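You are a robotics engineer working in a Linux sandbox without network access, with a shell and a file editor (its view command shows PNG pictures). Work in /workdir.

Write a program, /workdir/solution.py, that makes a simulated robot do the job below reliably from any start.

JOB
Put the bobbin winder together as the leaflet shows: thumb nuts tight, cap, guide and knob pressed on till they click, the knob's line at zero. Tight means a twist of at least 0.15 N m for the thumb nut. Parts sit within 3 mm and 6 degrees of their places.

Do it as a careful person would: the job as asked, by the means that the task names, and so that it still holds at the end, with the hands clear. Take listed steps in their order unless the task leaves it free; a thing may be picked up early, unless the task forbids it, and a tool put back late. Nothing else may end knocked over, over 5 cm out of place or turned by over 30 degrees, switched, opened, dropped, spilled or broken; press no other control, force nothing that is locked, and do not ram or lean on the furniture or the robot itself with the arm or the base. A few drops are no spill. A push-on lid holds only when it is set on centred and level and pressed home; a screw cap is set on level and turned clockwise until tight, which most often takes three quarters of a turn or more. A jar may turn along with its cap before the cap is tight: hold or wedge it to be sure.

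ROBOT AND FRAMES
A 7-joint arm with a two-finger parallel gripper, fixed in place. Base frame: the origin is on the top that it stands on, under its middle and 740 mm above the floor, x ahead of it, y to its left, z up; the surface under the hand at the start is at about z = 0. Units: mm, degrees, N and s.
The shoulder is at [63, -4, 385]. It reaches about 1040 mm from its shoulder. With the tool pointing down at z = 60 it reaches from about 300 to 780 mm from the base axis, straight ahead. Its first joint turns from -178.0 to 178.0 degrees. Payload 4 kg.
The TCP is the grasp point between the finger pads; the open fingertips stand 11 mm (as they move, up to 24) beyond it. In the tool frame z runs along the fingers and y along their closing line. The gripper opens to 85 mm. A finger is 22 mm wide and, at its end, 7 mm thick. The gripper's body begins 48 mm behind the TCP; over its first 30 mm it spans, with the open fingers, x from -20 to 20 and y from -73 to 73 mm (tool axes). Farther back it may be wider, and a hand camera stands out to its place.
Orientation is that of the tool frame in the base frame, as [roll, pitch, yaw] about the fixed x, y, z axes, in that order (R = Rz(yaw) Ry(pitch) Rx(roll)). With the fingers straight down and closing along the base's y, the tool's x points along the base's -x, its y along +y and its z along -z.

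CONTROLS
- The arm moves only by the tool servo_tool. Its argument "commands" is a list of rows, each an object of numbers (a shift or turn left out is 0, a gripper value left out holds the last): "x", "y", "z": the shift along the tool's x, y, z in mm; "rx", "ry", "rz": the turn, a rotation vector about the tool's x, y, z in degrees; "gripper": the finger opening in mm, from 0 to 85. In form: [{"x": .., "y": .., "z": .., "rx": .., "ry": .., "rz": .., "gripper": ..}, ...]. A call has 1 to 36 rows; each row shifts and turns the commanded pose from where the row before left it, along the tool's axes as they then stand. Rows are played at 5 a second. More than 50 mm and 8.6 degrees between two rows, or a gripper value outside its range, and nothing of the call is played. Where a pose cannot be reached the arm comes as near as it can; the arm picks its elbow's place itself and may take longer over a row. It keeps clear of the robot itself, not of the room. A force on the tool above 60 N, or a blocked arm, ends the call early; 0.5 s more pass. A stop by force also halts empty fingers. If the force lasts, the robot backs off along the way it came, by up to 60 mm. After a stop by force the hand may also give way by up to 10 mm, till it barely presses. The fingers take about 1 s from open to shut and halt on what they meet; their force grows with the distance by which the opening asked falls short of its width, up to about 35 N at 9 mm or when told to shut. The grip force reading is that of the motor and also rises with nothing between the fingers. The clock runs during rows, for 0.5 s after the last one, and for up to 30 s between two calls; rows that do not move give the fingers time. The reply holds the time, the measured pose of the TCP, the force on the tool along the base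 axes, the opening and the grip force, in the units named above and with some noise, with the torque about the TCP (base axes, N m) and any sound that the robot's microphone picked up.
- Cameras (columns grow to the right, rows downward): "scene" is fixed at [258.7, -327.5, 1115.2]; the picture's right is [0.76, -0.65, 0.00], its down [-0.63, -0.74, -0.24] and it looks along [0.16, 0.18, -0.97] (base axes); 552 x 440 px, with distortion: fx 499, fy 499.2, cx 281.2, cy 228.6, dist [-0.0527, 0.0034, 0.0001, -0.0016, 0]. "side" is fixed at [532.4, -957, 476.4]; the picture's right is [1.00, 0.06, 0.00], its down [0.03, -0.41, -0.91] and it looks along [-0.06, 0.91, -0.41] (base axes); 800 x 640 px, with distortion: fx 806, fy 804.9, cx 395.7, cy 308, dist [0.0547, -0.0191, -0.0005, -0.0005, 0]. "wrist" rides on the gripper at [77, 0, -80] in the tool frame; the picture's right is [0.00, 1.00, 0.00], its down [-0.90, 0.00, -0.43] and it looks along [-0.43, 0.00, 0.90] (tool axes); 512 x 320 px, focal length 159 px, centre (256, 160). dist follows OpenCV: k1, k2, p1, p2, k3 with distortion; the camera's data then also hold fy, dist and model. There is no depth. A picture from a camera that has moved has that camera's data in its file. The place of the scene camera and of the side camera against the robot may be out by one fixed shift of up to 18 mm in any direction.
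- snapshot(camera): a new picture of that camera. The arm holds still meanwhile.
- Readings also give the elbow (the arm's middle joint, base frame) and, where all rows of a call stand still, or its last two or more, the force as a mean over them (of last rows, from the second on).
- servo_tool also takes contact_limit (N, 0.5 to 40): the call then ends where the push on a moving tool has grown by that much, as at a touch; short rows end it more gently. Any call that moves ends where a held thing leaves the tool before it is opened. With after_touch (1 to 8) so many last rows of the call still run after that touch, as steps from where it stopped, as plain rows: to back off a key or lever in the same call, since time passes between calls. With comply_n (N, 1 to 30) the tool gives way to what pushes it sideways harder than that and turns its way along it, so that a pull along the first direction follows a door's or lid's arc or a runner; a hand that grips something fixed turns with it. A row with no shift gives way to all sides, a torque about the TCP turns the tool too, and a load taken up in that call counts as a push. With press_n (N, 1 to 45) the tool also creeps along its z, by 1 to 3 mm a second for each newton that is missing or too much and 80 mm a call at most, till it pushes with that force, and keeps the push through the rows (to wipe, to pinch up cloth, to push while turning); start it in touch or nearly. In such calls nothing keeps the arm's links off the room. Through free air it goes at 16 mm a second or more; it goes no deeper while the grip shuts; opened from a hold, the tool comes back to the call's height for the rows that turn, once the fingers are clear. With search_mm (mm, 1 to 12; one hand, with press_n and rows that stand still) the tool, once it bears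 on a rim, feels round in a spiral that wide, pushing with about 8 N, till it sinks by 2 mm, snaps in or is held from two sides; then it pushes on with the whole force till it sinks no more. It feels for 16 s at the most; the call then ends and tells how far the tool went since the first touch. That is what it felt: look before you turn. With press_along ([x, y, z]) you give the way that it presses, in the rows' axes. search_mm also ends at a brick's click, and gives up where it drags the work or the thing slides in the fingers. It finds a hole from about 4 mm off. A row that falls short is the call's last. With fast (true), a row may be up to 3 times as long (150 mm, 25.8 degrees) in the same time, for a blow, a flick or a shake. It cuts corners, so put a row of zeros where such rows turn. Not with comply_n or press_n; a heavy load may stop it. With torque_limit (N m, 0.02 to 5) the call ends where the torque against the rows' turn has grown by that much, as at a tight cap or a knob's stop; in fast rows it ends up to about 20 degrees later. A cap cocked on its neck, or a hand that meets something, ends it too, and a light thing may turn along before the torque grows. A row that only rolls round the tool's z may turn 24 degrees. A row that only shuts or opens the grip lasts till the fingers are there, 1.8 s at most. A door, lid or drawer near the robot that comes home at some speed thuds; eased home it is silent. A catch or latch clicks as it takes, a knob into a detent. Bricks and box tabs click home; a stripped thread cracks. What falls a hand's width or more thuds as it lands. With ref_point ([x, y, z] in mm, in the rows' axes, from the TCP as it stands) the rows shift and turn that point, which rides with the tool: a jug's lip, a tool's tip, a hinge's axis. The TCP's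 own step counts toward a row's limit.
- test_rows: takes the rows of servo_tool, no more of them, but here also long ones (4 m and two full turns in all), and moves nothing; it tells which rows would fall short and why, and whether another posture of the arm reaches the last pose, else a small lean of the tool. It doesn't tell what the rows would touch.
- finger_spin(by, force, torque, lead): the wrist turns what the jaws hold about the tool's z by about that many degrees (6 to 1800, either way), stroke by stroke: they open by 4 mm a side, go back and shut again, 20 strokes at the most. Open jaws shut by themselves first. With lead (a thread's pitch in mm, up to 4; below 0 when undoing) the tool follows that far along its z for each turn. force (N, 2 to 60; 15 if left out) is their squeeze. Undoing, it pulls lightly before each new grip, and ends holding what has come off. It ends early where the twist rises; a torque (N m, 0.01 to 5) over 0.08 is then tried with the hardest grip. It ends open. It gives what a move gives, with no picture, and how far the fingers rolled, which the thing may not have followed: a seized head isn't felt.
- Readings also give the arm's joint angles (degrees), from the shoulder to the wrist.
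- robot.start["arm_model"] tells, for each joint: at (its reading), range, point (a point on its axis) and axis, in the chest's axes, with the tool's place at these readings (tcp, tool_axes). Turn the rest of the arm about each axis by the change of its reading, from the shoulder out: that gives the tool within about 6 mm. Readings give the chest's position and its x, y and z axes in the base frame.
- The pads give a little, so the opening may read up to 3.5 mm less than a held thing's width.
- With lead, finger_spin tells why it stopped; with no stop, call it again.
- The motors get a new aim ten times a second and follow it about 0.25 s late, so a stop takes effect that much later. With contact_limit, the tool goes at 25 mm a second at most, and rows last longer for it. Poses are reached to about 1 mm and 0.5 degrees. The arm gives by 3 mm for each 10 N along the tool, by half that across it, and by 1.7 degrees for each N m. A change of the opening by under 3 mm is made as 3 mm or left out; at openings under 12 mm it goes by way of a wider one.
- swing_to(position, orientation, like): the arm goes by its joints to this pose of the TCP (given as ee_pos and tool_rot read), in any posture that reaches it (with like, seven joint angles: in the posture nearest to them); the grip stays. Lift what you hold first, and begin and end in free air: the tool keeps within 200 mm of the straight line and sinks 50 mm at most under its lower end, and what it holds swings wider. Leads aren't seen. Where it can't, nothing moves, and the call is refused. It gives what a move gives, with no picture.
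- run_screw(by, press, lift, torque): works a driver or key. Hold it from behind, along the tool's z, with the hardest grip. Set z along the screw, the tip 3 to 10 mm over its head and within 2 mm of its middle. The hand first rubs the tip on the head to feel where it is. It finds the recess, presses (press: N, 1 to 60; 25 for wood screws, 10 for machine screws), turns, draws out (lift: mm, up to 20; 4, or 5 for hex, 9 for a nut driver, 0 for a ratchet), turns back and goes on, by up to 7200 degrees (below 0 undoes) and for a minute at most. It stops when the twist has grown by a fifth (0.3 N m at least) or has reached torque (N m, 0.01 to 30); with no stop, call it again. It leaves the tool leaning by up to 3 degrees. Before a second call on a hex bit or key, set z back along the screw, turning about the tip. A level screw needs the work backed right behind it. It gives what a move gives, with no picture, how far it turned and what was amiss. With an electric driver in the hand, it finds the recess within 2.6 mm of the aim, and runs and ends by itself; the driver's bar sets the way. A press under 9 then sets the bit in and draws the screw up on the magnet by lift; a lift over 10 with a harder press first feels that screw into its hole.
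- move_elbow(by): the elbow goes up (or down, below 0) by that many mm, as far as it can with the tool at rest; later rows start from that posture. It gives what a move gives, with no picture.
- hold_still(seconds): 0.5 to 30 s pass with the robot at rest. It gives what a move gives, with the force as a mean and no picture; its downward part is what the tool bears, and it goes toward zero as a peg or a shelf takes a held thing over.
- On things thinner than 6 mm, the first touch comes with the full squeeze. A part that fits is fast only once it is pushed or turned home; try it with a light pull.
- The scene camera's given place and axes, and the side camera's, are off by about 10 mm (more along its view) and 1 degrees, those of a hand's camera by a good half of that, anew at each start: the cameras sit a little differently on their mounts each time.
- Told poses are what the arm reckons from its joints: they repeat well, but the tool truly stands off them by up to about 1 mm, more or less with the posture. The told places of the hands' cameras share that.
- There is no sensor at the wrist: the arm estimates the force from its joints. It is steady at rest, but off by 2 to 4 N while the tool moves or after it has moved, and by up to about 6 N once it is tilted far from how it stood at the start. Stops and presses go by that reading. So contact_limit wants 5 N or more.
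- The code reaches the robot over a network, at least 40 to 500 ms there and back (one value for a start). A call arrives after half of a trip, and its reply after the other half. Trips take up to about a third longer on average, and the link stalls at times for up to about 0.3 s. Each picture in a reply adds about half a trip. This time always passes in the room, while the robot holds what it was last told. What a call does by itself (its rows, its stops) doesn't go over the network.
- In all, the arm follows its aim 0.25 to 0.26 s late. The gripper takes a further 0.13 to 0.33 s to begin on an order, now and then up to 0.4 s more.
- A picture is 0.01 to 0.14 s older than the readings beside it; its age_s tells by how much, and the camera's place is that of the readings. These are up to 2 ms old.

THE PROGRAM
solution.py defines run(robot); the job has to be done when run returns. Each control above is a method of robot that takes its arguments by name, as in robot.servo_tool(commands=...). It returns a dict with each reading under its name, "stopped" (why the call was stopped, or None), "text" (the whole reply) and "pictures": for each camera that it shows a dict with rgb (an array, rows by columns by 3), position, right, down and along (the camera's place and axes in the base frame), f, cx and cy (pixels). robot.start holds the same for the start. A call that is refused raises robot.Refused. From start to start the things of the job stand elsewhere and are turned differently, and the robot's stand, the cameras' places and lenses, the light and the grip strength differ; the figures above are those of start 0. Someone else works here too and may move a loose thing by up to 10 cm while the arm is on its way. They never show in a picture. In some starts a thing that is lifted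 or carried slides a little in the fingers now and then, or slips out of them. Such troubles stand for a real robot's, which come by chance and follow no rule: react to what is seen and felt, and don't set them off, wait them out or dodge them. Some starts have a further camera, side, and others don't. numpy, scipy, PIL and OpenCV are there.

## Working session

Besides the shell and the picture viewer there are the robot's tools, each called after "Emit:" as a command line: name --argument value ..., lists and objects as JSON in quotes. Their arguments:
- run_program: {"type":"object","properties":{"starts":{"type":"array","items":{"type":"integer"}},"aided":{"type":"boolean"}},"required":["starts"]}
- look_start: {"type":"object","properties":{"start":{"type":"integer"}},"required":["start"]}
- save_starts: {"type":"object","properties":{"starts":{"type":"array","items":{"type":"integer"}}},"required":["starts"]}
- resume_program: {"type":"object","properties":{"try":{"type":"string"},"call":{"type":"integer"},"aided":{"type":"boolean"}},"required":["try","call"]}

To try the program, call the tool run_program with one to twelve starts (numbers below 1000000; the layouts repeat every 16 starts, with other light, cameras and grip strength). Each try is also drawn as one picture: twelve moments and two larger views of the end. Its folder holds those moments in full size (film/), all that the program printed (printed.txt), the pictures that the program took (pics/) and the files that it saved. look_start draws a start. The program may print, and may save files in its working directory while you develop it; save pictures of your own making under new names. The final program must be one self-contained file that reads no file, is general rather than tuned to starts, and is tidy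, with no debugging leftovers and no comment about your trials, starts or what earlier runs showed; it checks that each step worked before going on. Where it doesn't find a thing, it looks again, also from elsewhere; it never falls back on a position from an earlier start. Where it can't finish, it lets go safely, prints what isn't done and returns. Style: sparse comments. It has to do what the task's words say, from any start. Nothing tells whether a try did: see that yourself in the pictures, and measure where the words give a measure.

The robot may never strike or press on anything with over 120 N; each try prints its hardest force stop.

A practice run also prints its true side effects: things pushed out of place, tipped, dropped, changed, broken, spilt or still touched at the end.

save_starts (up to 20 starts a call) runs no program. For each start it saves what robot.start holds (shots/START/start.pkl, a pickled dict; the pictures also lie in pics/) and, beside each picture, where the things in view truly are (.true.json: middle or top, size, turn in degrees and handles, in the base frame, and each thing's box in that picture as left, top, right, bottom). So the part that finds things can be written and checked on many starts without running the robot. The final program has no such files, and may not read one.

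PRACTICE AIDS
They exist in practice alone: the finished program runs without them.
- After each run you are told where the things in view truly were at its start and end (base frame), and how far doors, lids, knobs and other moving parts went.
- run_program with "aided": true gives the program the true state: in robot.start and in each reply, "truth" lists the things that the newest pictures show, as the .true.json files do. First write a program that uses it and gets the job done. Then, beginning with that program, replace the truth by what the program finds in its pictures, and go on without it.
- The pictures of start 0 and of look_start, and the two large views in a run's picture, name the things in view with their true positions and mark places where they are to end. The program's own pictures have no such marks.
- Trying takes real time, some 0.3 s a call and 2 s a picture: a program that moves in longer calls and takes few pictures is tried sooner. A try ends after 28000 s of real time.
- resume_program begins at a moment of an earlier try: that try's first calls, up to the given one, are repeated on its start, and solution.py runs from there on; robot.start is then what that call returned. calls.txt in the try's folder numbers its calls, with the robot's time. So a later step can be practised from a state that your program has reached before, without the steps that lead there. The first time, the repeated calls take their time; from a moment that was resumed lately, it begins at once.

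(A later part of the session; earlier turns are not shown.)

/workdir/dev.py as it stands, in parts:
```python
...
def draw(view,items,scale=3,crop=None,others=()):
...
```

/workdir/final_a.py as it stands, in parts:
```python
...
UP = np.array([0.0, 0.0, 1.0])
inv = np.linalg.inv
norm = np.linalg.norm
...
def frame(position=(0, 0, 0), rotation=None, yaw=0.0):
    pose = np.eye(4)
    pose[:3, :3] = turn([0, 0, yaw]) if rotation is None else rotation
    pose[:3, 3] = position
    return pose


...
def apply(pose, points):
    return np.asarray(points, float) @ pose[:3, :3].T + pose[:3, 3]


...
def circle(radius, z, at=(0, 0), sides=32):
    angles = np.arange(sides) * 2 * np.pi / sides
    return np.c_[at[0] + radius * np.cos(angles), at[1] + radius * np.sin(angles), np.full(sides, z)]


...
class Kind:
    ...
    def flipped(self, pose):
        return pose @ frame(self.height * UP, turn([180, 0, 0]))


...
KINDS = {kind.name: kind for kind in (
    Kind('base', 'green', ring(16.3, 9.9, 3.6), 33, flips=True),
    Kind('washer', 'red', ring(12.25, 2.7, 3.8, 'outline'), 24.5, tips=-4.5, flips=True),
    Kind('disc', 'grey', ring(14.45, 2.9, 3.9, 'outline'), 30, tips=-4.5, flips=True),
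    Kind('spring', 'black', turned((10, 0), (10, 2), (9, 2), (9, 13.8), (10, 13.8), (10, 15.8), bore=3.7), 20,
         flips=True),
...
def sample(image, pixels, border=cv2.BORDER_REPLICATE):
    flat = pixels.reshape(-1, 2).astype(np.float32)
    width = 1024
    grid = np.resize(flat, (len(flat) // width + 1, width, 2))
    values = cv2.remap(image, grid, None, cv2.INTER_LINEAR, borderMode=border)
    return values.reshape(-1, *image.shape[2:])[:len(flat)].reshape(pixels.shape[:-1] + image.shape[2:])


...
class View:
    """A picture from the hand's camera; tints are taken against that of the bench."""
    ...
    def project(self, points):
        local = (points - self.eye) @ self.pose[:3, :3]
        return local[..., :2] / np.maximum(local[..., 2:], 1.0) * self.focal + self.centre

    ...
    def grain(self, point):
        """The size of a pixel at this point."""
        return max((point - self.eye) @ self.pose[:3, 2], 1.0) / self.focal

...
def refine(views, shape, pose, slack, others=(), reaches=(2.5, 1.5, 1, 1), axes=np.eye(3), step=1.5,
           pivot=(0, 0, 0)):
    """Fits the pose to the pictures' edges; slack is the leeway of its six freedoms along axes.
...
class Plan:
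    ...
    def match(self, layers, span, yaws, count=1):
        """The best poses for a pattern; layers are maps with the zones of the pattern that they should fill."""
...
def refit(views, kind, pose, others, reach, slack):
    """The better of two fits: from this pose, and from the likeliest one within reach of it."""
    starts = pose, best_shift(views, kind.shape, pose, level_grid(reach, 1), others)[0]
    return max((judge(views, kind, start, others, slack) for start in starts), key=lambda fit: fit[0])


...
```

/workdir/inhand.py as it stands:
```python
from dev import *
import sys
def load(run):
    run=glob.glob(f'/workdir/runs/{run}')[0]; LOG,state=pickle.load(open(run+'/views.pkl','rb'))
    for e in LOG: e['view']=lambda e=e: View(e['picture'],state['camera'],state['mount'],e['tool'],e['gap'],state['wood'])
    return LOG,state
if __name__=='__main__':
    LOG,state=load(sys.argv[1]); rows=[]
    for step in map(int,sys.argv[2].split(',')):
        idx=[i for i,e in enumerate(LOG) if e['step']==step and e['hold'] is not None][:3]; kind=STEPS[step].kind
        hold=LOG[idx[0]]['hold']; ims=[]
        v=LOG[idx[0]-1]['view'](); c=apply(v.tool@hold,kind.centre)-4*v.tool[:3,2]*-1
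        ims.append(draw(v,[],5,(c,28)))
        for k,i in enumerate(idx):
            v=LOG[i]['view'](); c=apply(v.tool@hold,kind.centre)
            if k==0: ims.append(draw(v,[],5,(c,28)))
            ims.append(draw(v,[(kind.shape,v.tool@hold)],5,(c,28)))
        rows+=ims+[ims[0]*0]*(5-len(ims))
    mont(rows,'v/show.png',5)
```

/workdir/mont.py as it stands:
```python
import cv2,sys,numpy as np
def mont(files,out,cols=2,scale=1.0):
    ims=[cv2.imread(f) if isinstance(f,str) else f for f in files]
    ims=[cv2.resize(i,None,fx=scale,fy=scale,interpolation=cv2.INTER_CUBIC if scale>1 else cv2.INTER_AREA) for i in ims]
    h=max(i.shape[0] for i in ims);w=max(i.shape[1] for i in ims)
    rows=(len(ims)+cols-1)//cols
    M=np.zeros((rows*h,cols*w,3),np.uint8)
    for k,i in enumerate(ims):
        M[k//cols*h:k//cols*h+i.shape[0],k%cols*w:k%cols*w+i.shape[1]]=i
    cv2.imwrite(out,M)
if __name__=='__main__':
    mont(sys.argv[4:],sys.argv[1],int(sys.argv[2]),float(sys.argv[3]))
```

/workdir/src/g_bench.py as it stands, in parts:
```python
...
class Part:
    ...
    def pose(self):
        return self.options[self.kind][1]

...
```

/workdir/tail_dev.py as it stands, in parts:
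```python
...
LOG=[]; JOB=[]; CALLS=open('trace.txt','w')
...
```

```bash
cd /workdir; cat > t65.py <<'E'
import glob,re,collections
import numpy as np
n=collections.Counter()
for f in sorted(glob.glob('runs/04[1-9]_*/log.txt')+glob.glob('runs/05*/log.txt')):
    L=open(f).read().splitlines(); k=None
    for i,l in enumerate(L):
        m=re.match(r'([a-z]+) t ([\d.]+)',l)
        if m: k,t=m.groups()
        m=re.match(r'   measure ([\d.]+) \[(.*?)\] \| ([\d.]+) \[(.*?)\] (SLID)?',l)
        if m:
            q,b=float(m[1]),float(m[3]); n[k]+=1; o=np.array(m[4].split(),float)
            if (q<0.55 and b>0.55 and b>q+0.14 and (np.hypot(o[0],o[2])>2 or abs(o[3])>6)):
                nxt=next((x for x in L[i+1:i+12] if re.match(r'   (enter|down|TROUBLE|on pin|settled)',x)),'')
                print(f[5:17],k,t,q,b,o,m[5] or '','->',nxt[3:40])
print(n)
E
python t65.py
```

```text
041_start132 holder 1815.5 0.45 0.73 [-0.9  0.1  2.5 -0. ] SLID -> settled 0.66 (array([ 359., -360.,   
041_start133 guide 1230.6 0.49 0.65 [ -3.9  -0.    2.7 -15.4]  -> enter 0.0  -6.1 off [-0.5 -0.3] F [-1
041_start135 disc 327.3 0.54 0.86 [-0.7 -0.1 -0.5 13. ]  -> enter 0.0  -5.6 off [ 0.3 -0.1] F [-0
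041_start135 disc 327.3 0.51 0.75 [-1.   0.  -0.7 15.6]  -> down 73.6 want 74.4 [0.1 0.  3.6] 0.5
041_start136 disc 272.4 0.49 0.68 [-1.1 -0.1 -3.   0.2]  -> down 66.6 want 74.9 [-0.8  0.5 -3.4] 
041_start137 guide 1124.3 0.37 0.73 [-0.5  0.1 -0.4  7.4] SLID -> enter 0.0 BLOCKED -0.2 off [-0.4  0.6
042_start140 knob 1398.3 0.41 0.82 [-0.  -0.2 -8.7  0.9] SLID -> enter 0.0  -5.3 off [ 0.3 -0.3] F [-0
042_start141 guide 1462.4 0.54 0.8 [ 0.5 -0.1  0.3  7.2]  -> enter 0.0 BLOCKED 0.1 off [ 0.2 -0.1]
042_start143 spring 466.6 0.43 0.72 [-0.5  0.3 -1.3  7.9] SLID -> enter 0.0  -6.1 off [0.3 1.5] F [1.7,
042_start143 guide 1827.7 0.5 0.75 [ 2.3  0.3  1.8 15.3]  -> enter 0.0 BLOCKED -2.7 off [0.3 0.2] 
042_start144 collar 756.7 0.5 0.83 [ -0.3  -0.    2.4 -17.2]  -> down 53.2 want 53.1 [-0.2 -0.7 -0.8] 
042_start145 holder 1409.0 0.36 0.64 [-1.6  0.2 -4.4 -2.2] SLID -> down 62.0 want 63.1 [ 1.8  0.5 -1. ] 
042_start149 nut 930.3 0.53 0.68 [-1.   0.2 -1.2 -8.1]  -> enter 0.0  -6.5 off [-0.3 -0. ] F [0.
042_start149 guide 1176.6 0.36 0.64 [ -3.7   0.1   2.6 -12.7] SLID -> enter 0.0  -5.9 off [ 0.4 -0.2] F [-3
042_start149 knob 1264.4 0.16 0.77 [-0.   0.  -4.1  1.2] SLID -> enter 0.0 BLOCKED -0.9 off [0.  0.5] 
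043_start151 mast 1620.6 0.23 0.82 [ -7.6   0.2  -5.5 -15.5] SLID -> settled 0.45 (array([233., 400.,  14.
046_start152 knob 1223.0 0.54 0.69 [-0.7 -0.3 -0.6 -7.6]  -> enter 0.0  -5.6 off [-0.3 -0.2] F [-1
046_start153 washer 304.1 0.27 0.71 [-0.7  0.1 -4.2 -2.2] SLID -> down 100.6 want 69.7 [ 1.   1.6 36.6]
046_start160 mast 1631.2 0.54 0.86 [-0.  -0.3 -2.4 -4.2]  -> down 54.5 want 53.5 [-0.4 -0.8  0.5] 
046_start161 guide 1174.1 0.35 0.7 [-3.2 -0.1 -2.3  4.4] SLID -> enter 0.0 BLOCKED 2.9 off [-0.6  0.3]
046_start161 guide 1549.5 0.51 0.71 [ 1.3 -0.3  0.9  6.7]  -> enter 0.0  -5.8 off [0.1 0.1] F [0.9,
046_start161 holder 1783.9 0.48 0.75 [ 0.1 -0.2  0.3 -7. ] SLID -> enter 0.0 BLOCKED -1.5 off [ 0.1 -0.1
046_start161 holder 1783.9 0.32 0.63 [-0.7 -0.3 -3.1 -4.9] SLID -> down 59.2 want 63.8 [ 3.2  1.5 -3.8] 
047_start153 washer 305.6 0.52 0.8 [-0.5  0.2 -2.7 -2.7]  -> down 69.3 want 69.7 [-3.6 -1.5  5.3] 
050_start190 washer 333.3 0.49 0.82 [-0.1 -0.3 -0.6  6.6] SLID -> enter 0.0  -6.6 off [0.4 0.3] F [-0.2
050_start190 holder 1649.5 0.51 0.74 [ 0.1 -0.3  0.2 -6.7]  -> enter 0.0  -3.2 off [0.6 0. ] F [-2.0
050_start190 holder 1649.5 0.51 0.68 [ 0.1  0.   0.4 -7.1]  -> enter 0.0  -3.2 off [0.6 0. ] F [-2.0
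050_start191 guide 1809.8 0.54 0.71 [ -5.2  -0.1   3.7 -12.9]  -> enter 0.0 BLOCKED -0.4 off [0.4 0.1] 
050_start191 holder 2045.1 0.43 0.69 [-1.5  0.1 -2.5 -0. ] SLID -> down 62.5 want 63.3 [ 0.6 -1.4 -0.5] 
050_start197 guide 1220.1 0.41 0.73 [-2.1 -1.1 -3.1 12.3] SLID -> enter 0.0 BLOCKED 6.9 off [-0.4  0.1]
050_start197 guide 1220.1 0.31 0.74 [5.2 0.8 4.3 2.8] SLID -> enter 0.0 BLOCKED 2.5 off [0.3 0.2] F
050_start197 guide 2250.6 0.53 0.74 [ 1.7 -0.1  2.5 15.2]  -> enter 0.0  -6.3 off [-0.1  0.5] F [0.
050_start207 holder 1627.1 0.44 0.76 [-1.3  0.  -2.1  4.8] SLID -> down 63.6 want 62.5 [-0.4 -0.   0.6] 
050_start213 washer 222.5 0.31 0.92 [-0.9 -0.2 -5.   3.1] SLID -> enter 0.0 BLOCKED -2.0 off [ 0.3 -0.3
050_start213 disc 296.5 0.45 0.71 [ 0.5 -0.4  1.5  7.2] SLID -> enter 0.0 BLOCKED -1.7 off [0.1 0.2] 
050_start213 collar 665.9 0.49 0.91 [ -0.4   0.    2.4 -18. ] SLID -> enter 0.0  -3.0 off [ 0.4 -0.5] F [-1
050_start229 collar 866.7 0.53 0.93 [ -0.4  -0.1   2.4 -17.7]  -> enter 0.0  -6.1 off [0.3 0.2] F [-0.9
050_start229 guide 1329.3 0.5 0.68 [0.9 0.1 0.6 7. ]  -> enter 0.0  -5.9 off [0.2 0.1] F [0.3,
051_start197 guide 1316.0 0.5 0.73 [ 2.2 -0.1  1.8 14.3]  -> enter 0.0  -6.1 off [-0.3 -0.2] F [-0
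052_start184 collar 975.0 0.44 0.59 [ -0.    0.1   1.1 -26.5]  -> enter 0.0 BLOCKED -1.9 off [-0.2 -0.4
052_start184 bobbin 1026.5 0.54 0.78 [ -0.1   0.1   0.8 -19.2]  -> enter 0.0 BLOCKED -2.5 off [-0.   0.4
052_start185 bobbin 795.8 0.44 0.74 [ -0.    0.1   0.8 -33.5] SLID -> enter 0.0  -5.0 off [0.2 0.5] F [0.5,
052_start185 bobbin 795.8 0.46 0.77 [-0.2 -0.  -0.2 33. ] SLID -> enter 0.0  -5.0 off [0.2 0.5] F [0.5,
052_start185 guide 1347.5 0.41 0.7 [ 2.  -0.2  1.7 13.8] SLID -> enter 0.0 BLOCKED 3.2 off [-0.1  0.2]
052_start185 holder 1717.5 0.48 0.65 [  1.1   0.    1.1 -12.8]  -> down 63.5 want 62.8 [ 0.1 -0.   0.5] 
052_start188 cap 875.3 0.51 0.96 [-0.  -0.1 -0.9 -8.3]  -> enter 0.0  -5.7 off [ 0.2 -0.3] F [-0
052_start188 cap 875.3 0.54 0.94 [-0.  -0.  -0.8 -8.8]  -> enter 0.0  -5.7 off [ 0.2 -0.3] F [-0
052_start188 guide 1270.2 0.4 0.66 [ 1.5 -0.1  1.5 -0.5] SLID -> enter 0.0  -5.9 off [ 0.4 -0.4] F [0.
052_start188 mast 1587.2 0.49 0.64 [-0.   0.4 -3.1 -4. ]  -> down 53.7 want 54.7 [ 0.2  0.  -0.3] 
052_start192 guide 1367.3 0.25 0.81 [ 2.1 -0.1  2.1  3.2] SLID -> enter 0.0  -6.1 off [-0.2 -0. ] F [-0
052_start192 mast 1691.5 0.51 0.75 [-0.  -0.1 -2.8 -4.1]  -> down 53.6 want 54.0 [ 0.6 -0.6 -0.4] 
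053_start189 mast 1531.7 0.54 0.75 [  0.    0.  -11.4  -4.5]  -> enter 0.0  -5.9 off [-0.4  0.8] F [2.
053_start231 washer 233.0 0.54 0.77 [-0.   0.1 -0.6  7.1]  -> enter 0.0  -5.8 off [ 0.6 -0.2] F [-0
053_start231 mast 1771.5 0.26 0.77 [-4.3 -0.  -3.2 -0.2] SLID -> enter 0.0  -6.2 off [0.5 0.5] F [3.2,
053_start232 guide 1302.8 0.4 0.65 [ 1.8 -0.1  1.3  1.8] SLID -> enter 0.0 BLOCKED -1.2 off [-0.1  0.1
053_start233 spring 428.4 0.46 0.65 [4.9 0.1 8.5 8.8]  -> down 75.2 want 76.3 [-0.1  0.6 -0.8] 
053_start234 washer 237.0 0.31 0.79 [-0.3  0.  -0.6 -6.6] SLID -> enter 0.0  -5.6 off [-0.6 -0.2] F [-1
053_start234 spring 406.9 0.34 0.73 [ -1.4   0.6  -1.2 -12.4] SLID -> enter 0.0 BLOCKED -0.4 off [-0.   0.8
053_start235 guide 1186.6 0.54 0.78 [-0.9  0.1 -0.6  6.1]  -> enter 0.0  -6.0 off [0.1 0.2] F [2.2,
053_start236 mast 1650.1 0.44 0.65 [ -8.4   0.2  -8.4 -14.1]  -> enter 0.0  -6.1 off [-0.1  0.1] F [2.
053_start236 mast 1650.1 0.44 0.67 [ -8.4   0.3  -8.4 -14.4]  -> enter 0.0  -6.1 off [-0.1  0.1] F [2.
053_start236 mast 1650.1 0.42 0.63 [ -8.9   0.1  -8.  -12.2]  -> down 36.9 want 53.8 [ -0.1   5.6 -17.
053_start237 spring 463.2 0.48 0.73 [  0.9  -0.1  -5.2 -32.5] SLID -> down 82.6 want 76.6 [-2.6 -2.4  6.6] 
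053_start237 guide 1195.9 0.42 0.57 [-0.7 -0.1  0.5 12.7]  -> enter 0.0 BLOCKED 0.4 off [0.2 0.1] F
053_start237 guide 1195.9 0.52 0.7 [-0.7  0.1 -1.1 20.2]  -> enter 0.0 BLOCKED 0.4 off [0.2 0.1] F
053_start237 guide 1195.9 0.26 0.73 [-3.   0.1 -4.3 23.4] SLID -> enter 0.0 BLOCKED 3.5 off [-0.5  0.4]
053_start239 guide 1694.2 0.43 0.73 [ -4.9  -0.1   3.5 -11.9] SLID -> enter 0.0  -6.3 off [-0.3  0.2] F [-1
053_start239 guide 1771.3 0.5 0.66 [ 0.5  0.1  2.8 20.1]  -> on pin 0.54 [ 0.3 -0.   0.5] | 0.57 [
Counter({'washer': 562, 'disc': 550, 'nut': 411, 'guide': 306, 'bar': 304, 'mast': 291, 'lever': 289, 'spring': 280, 'holder': 276, 'collar': 274, 'bobbin': 273, 'base': 272, 'cone': 272, 'knob': 242, 'cap': 211, 'pad': 207})
```

View /workdir/runs/053_start237/film.png

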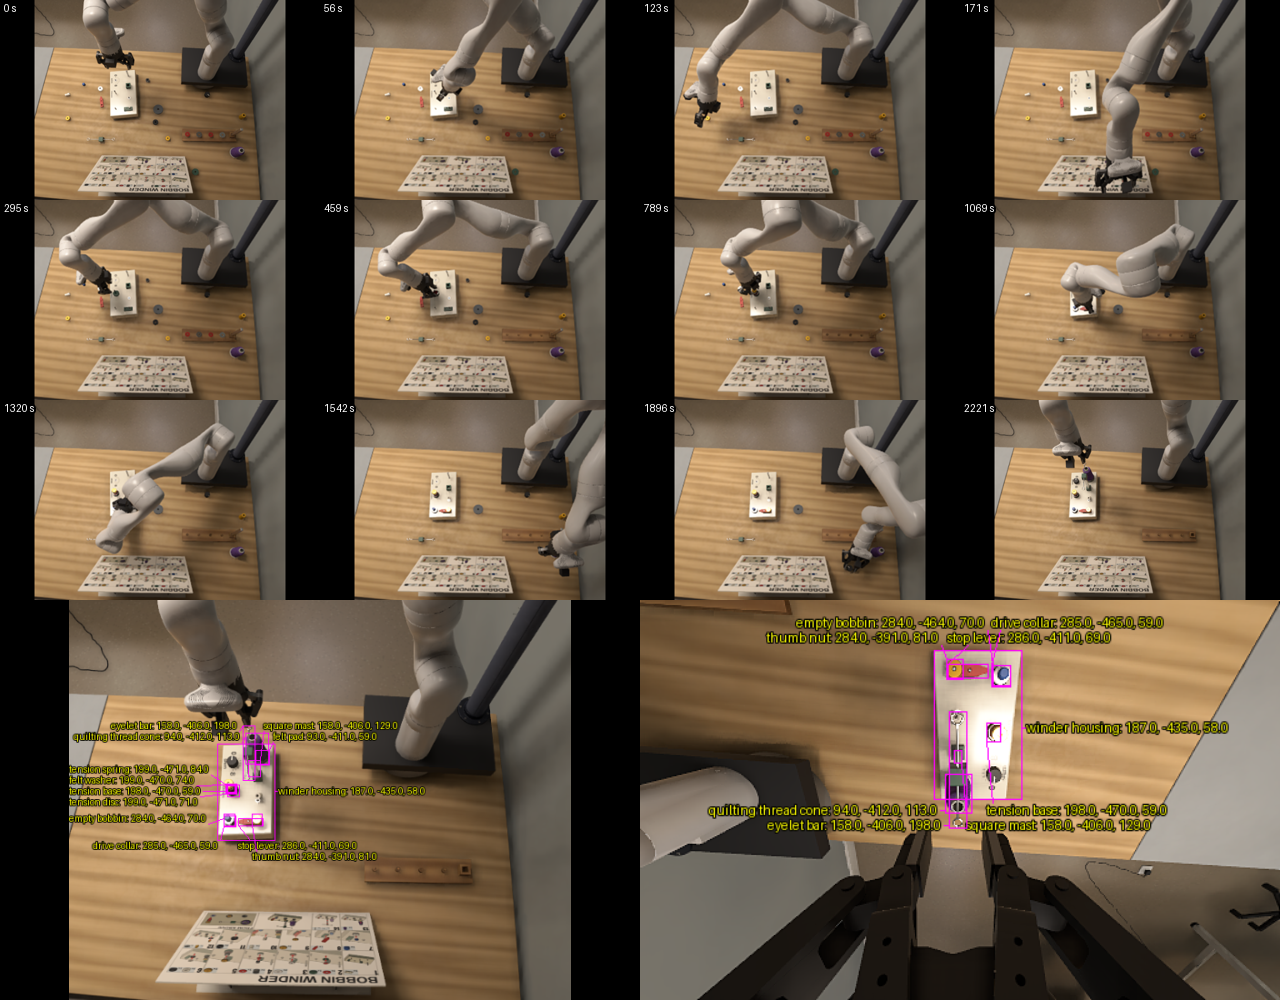

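```bash
cd /workdir; awk '/^guide/{p=1} /^knob/{p=0} p' runs/053_start237/log.txt | grep "track\|enter\|TROUBLE" | cut -c1-100 | head -24; cat show.py; OMP_NUM_THREADS=1 python show.py 053_start237 1320 1345 1 2
```

```text
   track 20 0 0.79 [-0.  -0.3  0.2] 0.08
   track 20 0 0.76 [-0.1  0.1  0.4] -0.03
   enter 0.0 BLOCKED 0.4 off [0.2 0.1] F [-0.6, 2.4, 3.1]
   track 20 0 0.74 [-0.2 -0.   0.2] -0.0
   enter 0.0 BLOCKED 3.5 off [-0.5  0.4] F [0.2, 1.3, 3.2]
   track 20 0 0.65 [0.9 0.1 0.5] -0.12
   enter -0.0 BLOCKED 3.6 off [-0.   0.1] F [-1.9, 2.7, 0.6]
   track 20 0 0.55 [-0.   0.2  0.4] -0.01
   track 20 16 0.61 [-2.7  4.5  0. ] -2.27
   enter 0.0 BLOCKED 3.9 off [0.3 0.3] F [-0.1, 0.0, 1.4]
   track 20 0 0.44 [ 1.5  0.  -0.8] 0.33
   track 20 16 0.48 [12.3 -2.   0.3] -0.75
   track 20 120 0.4 [12.6 -3.2  0.4] -0.08
   TROUBLE 1325.1 the housing is not where it was
   TROUBLE 1376.8 it is not where it was seen
   TROUBLE 1468.9 it is not where it was seen
   TROUBLE 1641.8 it is not where it was seen
   TROUBLE 1681.8 it is not where it was seen
   TROUBLE 1736.3 it is not where it was seen
   TROUBLE 1825.8 it is not where it was seen
"""python show.py RUN t0 t1 [scale] [cols] [crop]: montage of wrist pictures of a run between two times"""
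import sys,pickle,glob,numpy as np,cv2
run=glob.glob(f'/workdir/runs/{sys.argv[1]}')[0]; LOG,state=pickle.load(open(run+'/views.pkl','rb'))
t0,t1=float(sys.argv[2]),float(sys.argv[3]); sc=float(sys.argv[4]) if len(sys.argv)>4 else 1; cols=int(sys.argv[5]) if len(sys.argv)>5 else 3
crop=int(sys.argv[6]) if len(sys.argv)>6 else 0
ims=[]
for e in LOG:
    if t0<=e['time']<=t1:
        im=np.asarray(e['picture']['rgb'])[...,2::-1].copy()
        if crop: im=im[max(0,195-crop):195+crop,256-crop:256+crop]
        im=cv2.resize(im,None,fx=sc,fy=sc,interpolation=cv2.INTER_CUBIC)
        cv2.putText(im,f"{e['time']:.0f} g{e['gap']:.0f}",(3,14),0,.5,(0,255,255),1); ims.append(im)
while len(ims)%cols: ims.append(ims[0]*0)
cv2.imwrite('/workdir/v/show.png',np.vstack([np.hstack(ims[i:i+cols]) for i in range(0,len(ims),cols)])); print(len(ims))
4
```

View /workdir/v/show.png

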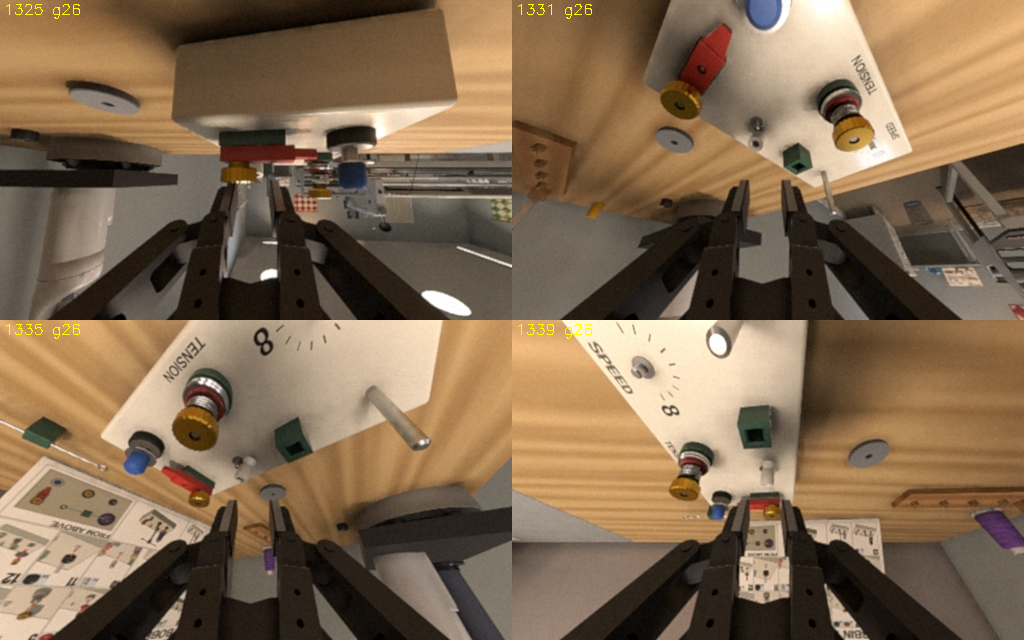

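```bash
cd /workdir; cat > t66.py <<'E'
from inhand import *
kind=KINDS['guide']; data=[]
for run in sorted(glob.glob('runs/04[1-9]_*/views.pkl')+glob.glob('runs/05*/views.pkl')):
    name=run.split('/')[1]
    try: LOG,state=load(name)
    except Exception as x: print(name,x); continue
    for i,e in enumerate(LOG):
        if e['step']==12 and e['hold'] is not None and LOG[i-1]['hold'] is None and LOG[i-2]['hold'] is None:
            V=[LOG[j]['view']() for j in (i-2,i-1)]
            p=V[1].tool@frame([0,0,4])@e['taken']
            if abs(p[2,2])<0.3 and apply(p,kind.centre)[2]<12:
                data.append((name,e['time'],[(LOG[j]['picture'],state['camera'],state['mount'],LOG[j]['tool'],LOG[j]['gap'],state['wood']) for j in (i-2,i-1)],p))
pickle.dump(data,open('guides.pkl','wb')); print(len(data))
E
OMP_NUM_THREADS=1 timeout 560 python t66.py
```

```text
108
```

```bash
cd /workdir; cat > t67.py <<'E'
from dev import *
kind=KINDS['guide']; data=pickle.load(open('guides.pkl','rb')); out=[]
def notch(view,pose,z,r=6.4):
    c=apply(pose,z*UP); side=np.cross(pose[:3,2],c-view.eye); s=norm(side)/norm(c-view.eye); side/=norm(side)
    pts=np.array([c+sg*r*side+dz*pose[:3,2] for sg in(1,-1) for dz in(-.7,0,.7)])
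    return sample(view.tint[...,1],view.project(pts)).mean(),s
for name,t,vs,p in data:
    V=[View(*a) for a in vs]
    fits=[]
    for q in (p,kind.flipped(p)):
        sc,q=refit(V,kind,q,[],5,(2,2,.6,0,0,4)); fits.append((sc,q,refine(V,kind.shape,q,(.3,.3,0,0,0,0))[1]))
    q=fits[0][1]
    d=[(notch(v,q,8.8)[0]-notch(v,q,18.4)[0],notch(v,q,8.8)[1],v.grain(q[:3,3])) for v in V]
    out.append((name,t,fits,d))
pickle.dump(out,open('guides2.pkl','wb'))
for name,t,f,d in sorted(out,key=lambda o:o[3][1][0])[:26]:
    print(name,t,'score %.2f %.2f q %.2f %.2f'%(f[0][0],f[1][0],f[0][2],f[1][2]),np.round(d,2).tolist())
print(np.percentile([o[3][1][0] for o in out],[5,25,50,75,95]),np.percentile([o[3][0][0] for o in out],[5,25,50,75,95]))
E
OMP_NUM_THREADS=1 timeout 560 python t67.py
```

```text
053_start237 1219.0 score 0.49 0.42 q 0.45 0.54 [[-0.04, 0.85, 1.3], [-0.07, 0.94, 0.89]]
052_start184 1568.5 score 0.63 0.33 q 0.64 0.53 [[0.0, 0.53, 1.3], [-0.04, 0.35, 0.89]]
046_start152 1189.0 score 0.70 0.36 q 0.69 0.60 [[0.01, 0.52, 1.33], [-0.03, 0.33, 0.92]]
050_start213 1171.0 score 0.61 0.30 q 0.62 0.52 [[0.03, 0.53, 1.24], [-0.03, 0.33, 0.83]]
050_start179 1144.0 score 0.65 0.34 q 0.66 0.56 [[0.01, 0.52, 1.28], [-0.03, 0.33, 0.89]]
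042_start150 1205.7 score 0.69 0.34 q 0.68 0.60 [[0.02, 0.52, 1.31], [-0.03, 0.34, 0.91]]
046_start153 1921.4 score 0.65 0.34 q 0.65 0.55 [[0.01, 0.55, 1.2], [-0.03, 0.37, 0.8]]
041_start136 1181.7 score 0.68 0.32 q 0.67 0.53 [[0.01, 0.53, 1.21], [-0.02, 0.31, 0.8]]
042_start147 1265.5 score 0.67 0.34 q 0.66 0.57 [[0.04, 0.53, 1.24], [-0.02, 0.33, 0.83]]
051_start197 1337.7 score 0.66 0.34 q 0.66 0.57 [[0.03, 0.51, 1.25], [-0.02, 0.3, 0.85]]
041_start134 1777.0 score 0.67 0.34 q 0.66 0.56 [[0.03, 0.53, 1.33], [-0.02, 0.34, 0.92]]
041_start133 1252.1 score 0.60 0.30 q 0.60 0.51 [[0.04, 0.54, 1.32], [-0.01, 0.37, 0.91]]
042_start149 1198.9 score 0.61 0.32 q 0.60 0.53 [[0.02, 0.54, 1.28], [-0.01, 0.37, 0.87]]
050_start191 1829.4 score 0.69 0.34 q 0.68 0.55 [[0.01, 0.54, 1.25], [-0.01, 0.35, 0.85]]
050_start197 2281.1 score 0.64 0.33 q 0.64 0.55 [[0.02, 0.51, 1.27], [-0.01, 0.3, 0.86]]
046_start163 1345.0 score 0.62 0.31 q 0.62 0.52 [[0.02, 0.52, 1.26], [-0.01, 0.33, 0.86]]
052_start182 1429.6 score 0.74 0.38 q 0.73 0.60 [[0.02, 0.49, 1.26], [-0.0, 0.28, 0.86]]
050_start207 1471.2 score 0.74 0.37 q 0.74 0.62 [[0.02, 0.51, 1.29], [-0.0, 0.3, 0.9]]
050_start229 1349.0 score 0.63 0.33 q 0.64 0.55 [[0.01, 0.38, 1.34], [0.0, 0.2, 0.93]]
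046_start155 1371.3 score 0.74 0.39 q 0.75 0.66 [[-0.0, 0.37, 1.34], [0.0, 0.19, 0.93]]
052_start185 1369.2 score 0.65 0.34 q 0.64 0.58 [[-0.0, 0.49, 1.33], [0.0, 0.29, 0.93]]
041_start137 1142.5 score 0.26 0.48 q 0.65 0.63 [[0.16, 0.4, 1.26], [0.01, 0.2, 0.86]]
052_start187 1277.4 score 0.77 0.40 q 0.76 0.67 [[0.01, 0.39, 1.32], [0.01, 0.21, 0.92]]
053_start230 1323.0 score 0.66 0.36 q 0.67 0.59 [[-0.01, 0.38, 1.27], [0.02, 0.17, 0.86]]
041_start139 1375.7 score 0.64 0.34 q 0.66 0.58 [[0.01, 0.35, 1.28], [0.02, 0.14, 0.88]]
050_start223 1763.4 score 0.73 0.39 q 0.72 0.63 [[0.04, 0.53, 1.28], [0.02, 0.34, 0.87]]
[-0.03  0.02  0.06  0.11  0.14] [0.01 0.04 0.07 0.09 0.14]
```

```bash
cd /workdir; cat > t68.py <<'E'
from dev import *
kind=KINDS['guide']; data=pickle.load(open('guides.pkl','rb')); out=pickle.load(open('guides2.pkl','rb'))
rows=[];ims=[]
for (name,t,vs,p),(_,_,f,d) in zip(data,out):
    V=[View(*a) for a in vs]; q=f[0][1]
    for v,(n,s,g) in zip(V,d):
        eye=apply(inv(q),v.eye); end=np.clip(eye[2],0,kind.height); c=abs(eye[2]-end)/norm(eye)
        mid,rim=(sample(v.light,v.project(apply(q,circle(r,end)))) for r in (1,0.35*kind.width))
        rows.append((name,t,n,s,g,c,end,mid.min()/np.median(rim),mid.max()/np.median(rim),np.median(rim)))
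    im=draw(V[1],[],3,(apply(q,kind.centre),19)); cv2.putText(im,name[:3]+' '+name[9:],(2,10),0,.35,(0,0,255),1); ims.append(im)
mont(ims,'v/a.png',12)
R=np.array([r[2:] for r in rows])
for lo,hi in((0.45,0.6),(0.6,0.75),(0.75,0.9),(0.9,1.01)):
    m=(R[:,1]>lo)&(R[:,1]<=hi); print(lo,m.sum(),np.sort(R[m,0])[:8],np.median(R[m,0]))
m=(R[:,3]>0.35)
for nm,k in(('foot',m&(R[:,4]==0)),('top',m&(R[:,4]>0))):
    print(nm,k.sum(),'min',np.sort(R[k,5])[[0,1,2,3,-4,-3,-2,-1]] if k.sum()>4 else R[k,5],np.median(R[k,5]),'max',np.sort(R[k,6])[[0,1,2,3,-4,-3,-2,-1]] if k.sum()>4 else R[k,6])
for r in rows:
    if r[3]>0.6 and r[2]<0.03: print(r[0],r[1],np.round(r[2:],2))
E
OMP_NUM_THREADS=1 timeout 560 python t68.py
```

```text
0.45 22 [-0.    0.    0.01  0.01  0.01  0.01  0.01  0.02] 0.021166004240512848
0.6 0 [] nan
0.75 43 [-0.04  0.03  0.03  0.04  0.04  0.05  0.05  0.05] 0.09252733737230301
0.9 67 [-0.07  0.04  0.04  0.04  0.05  0.05  0.05  0.05] 0.0990670770406723
foot 13 min [0.18 0.21 0.22 0.33 0.5  0.51 0.56 0.96] 0.4016641676425934 max [0.39 0.44 0.44 0.52 0.88 0.98 0.99 1.15]
top 134 min [0.2  0.26 0.27 0.44 1.03 1.06 1.1  1.14] 0.9354319274425507 max [0.32 0.58 0.63 0.65 1.21 1.21 1.26 1.3 ]
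046_start157 1262.2 [  0.03   0.87   1.27   0.4   27.2    1.01   1.05 105.03]
053_start237 1219.0 [ -0.04   0.85   1.3    0.43  27.2    1.14   1.3  106.32]
053_start237 1219.0 [ -0.07   0.94   0.89   0.21  27.2    0.94   1.01 102.56]
numpy/_core/fromnumeric.py:3860: RuntimeWarning: Mean of empty slice.
  return _methods._mean(a, axis=axis, dtype=dtype,
numpy/_core/_methods.py:144: RuntimeWarning: invalid value encountered in scalar divide
  ret = ret.dtype.type(ret / rcount)
```

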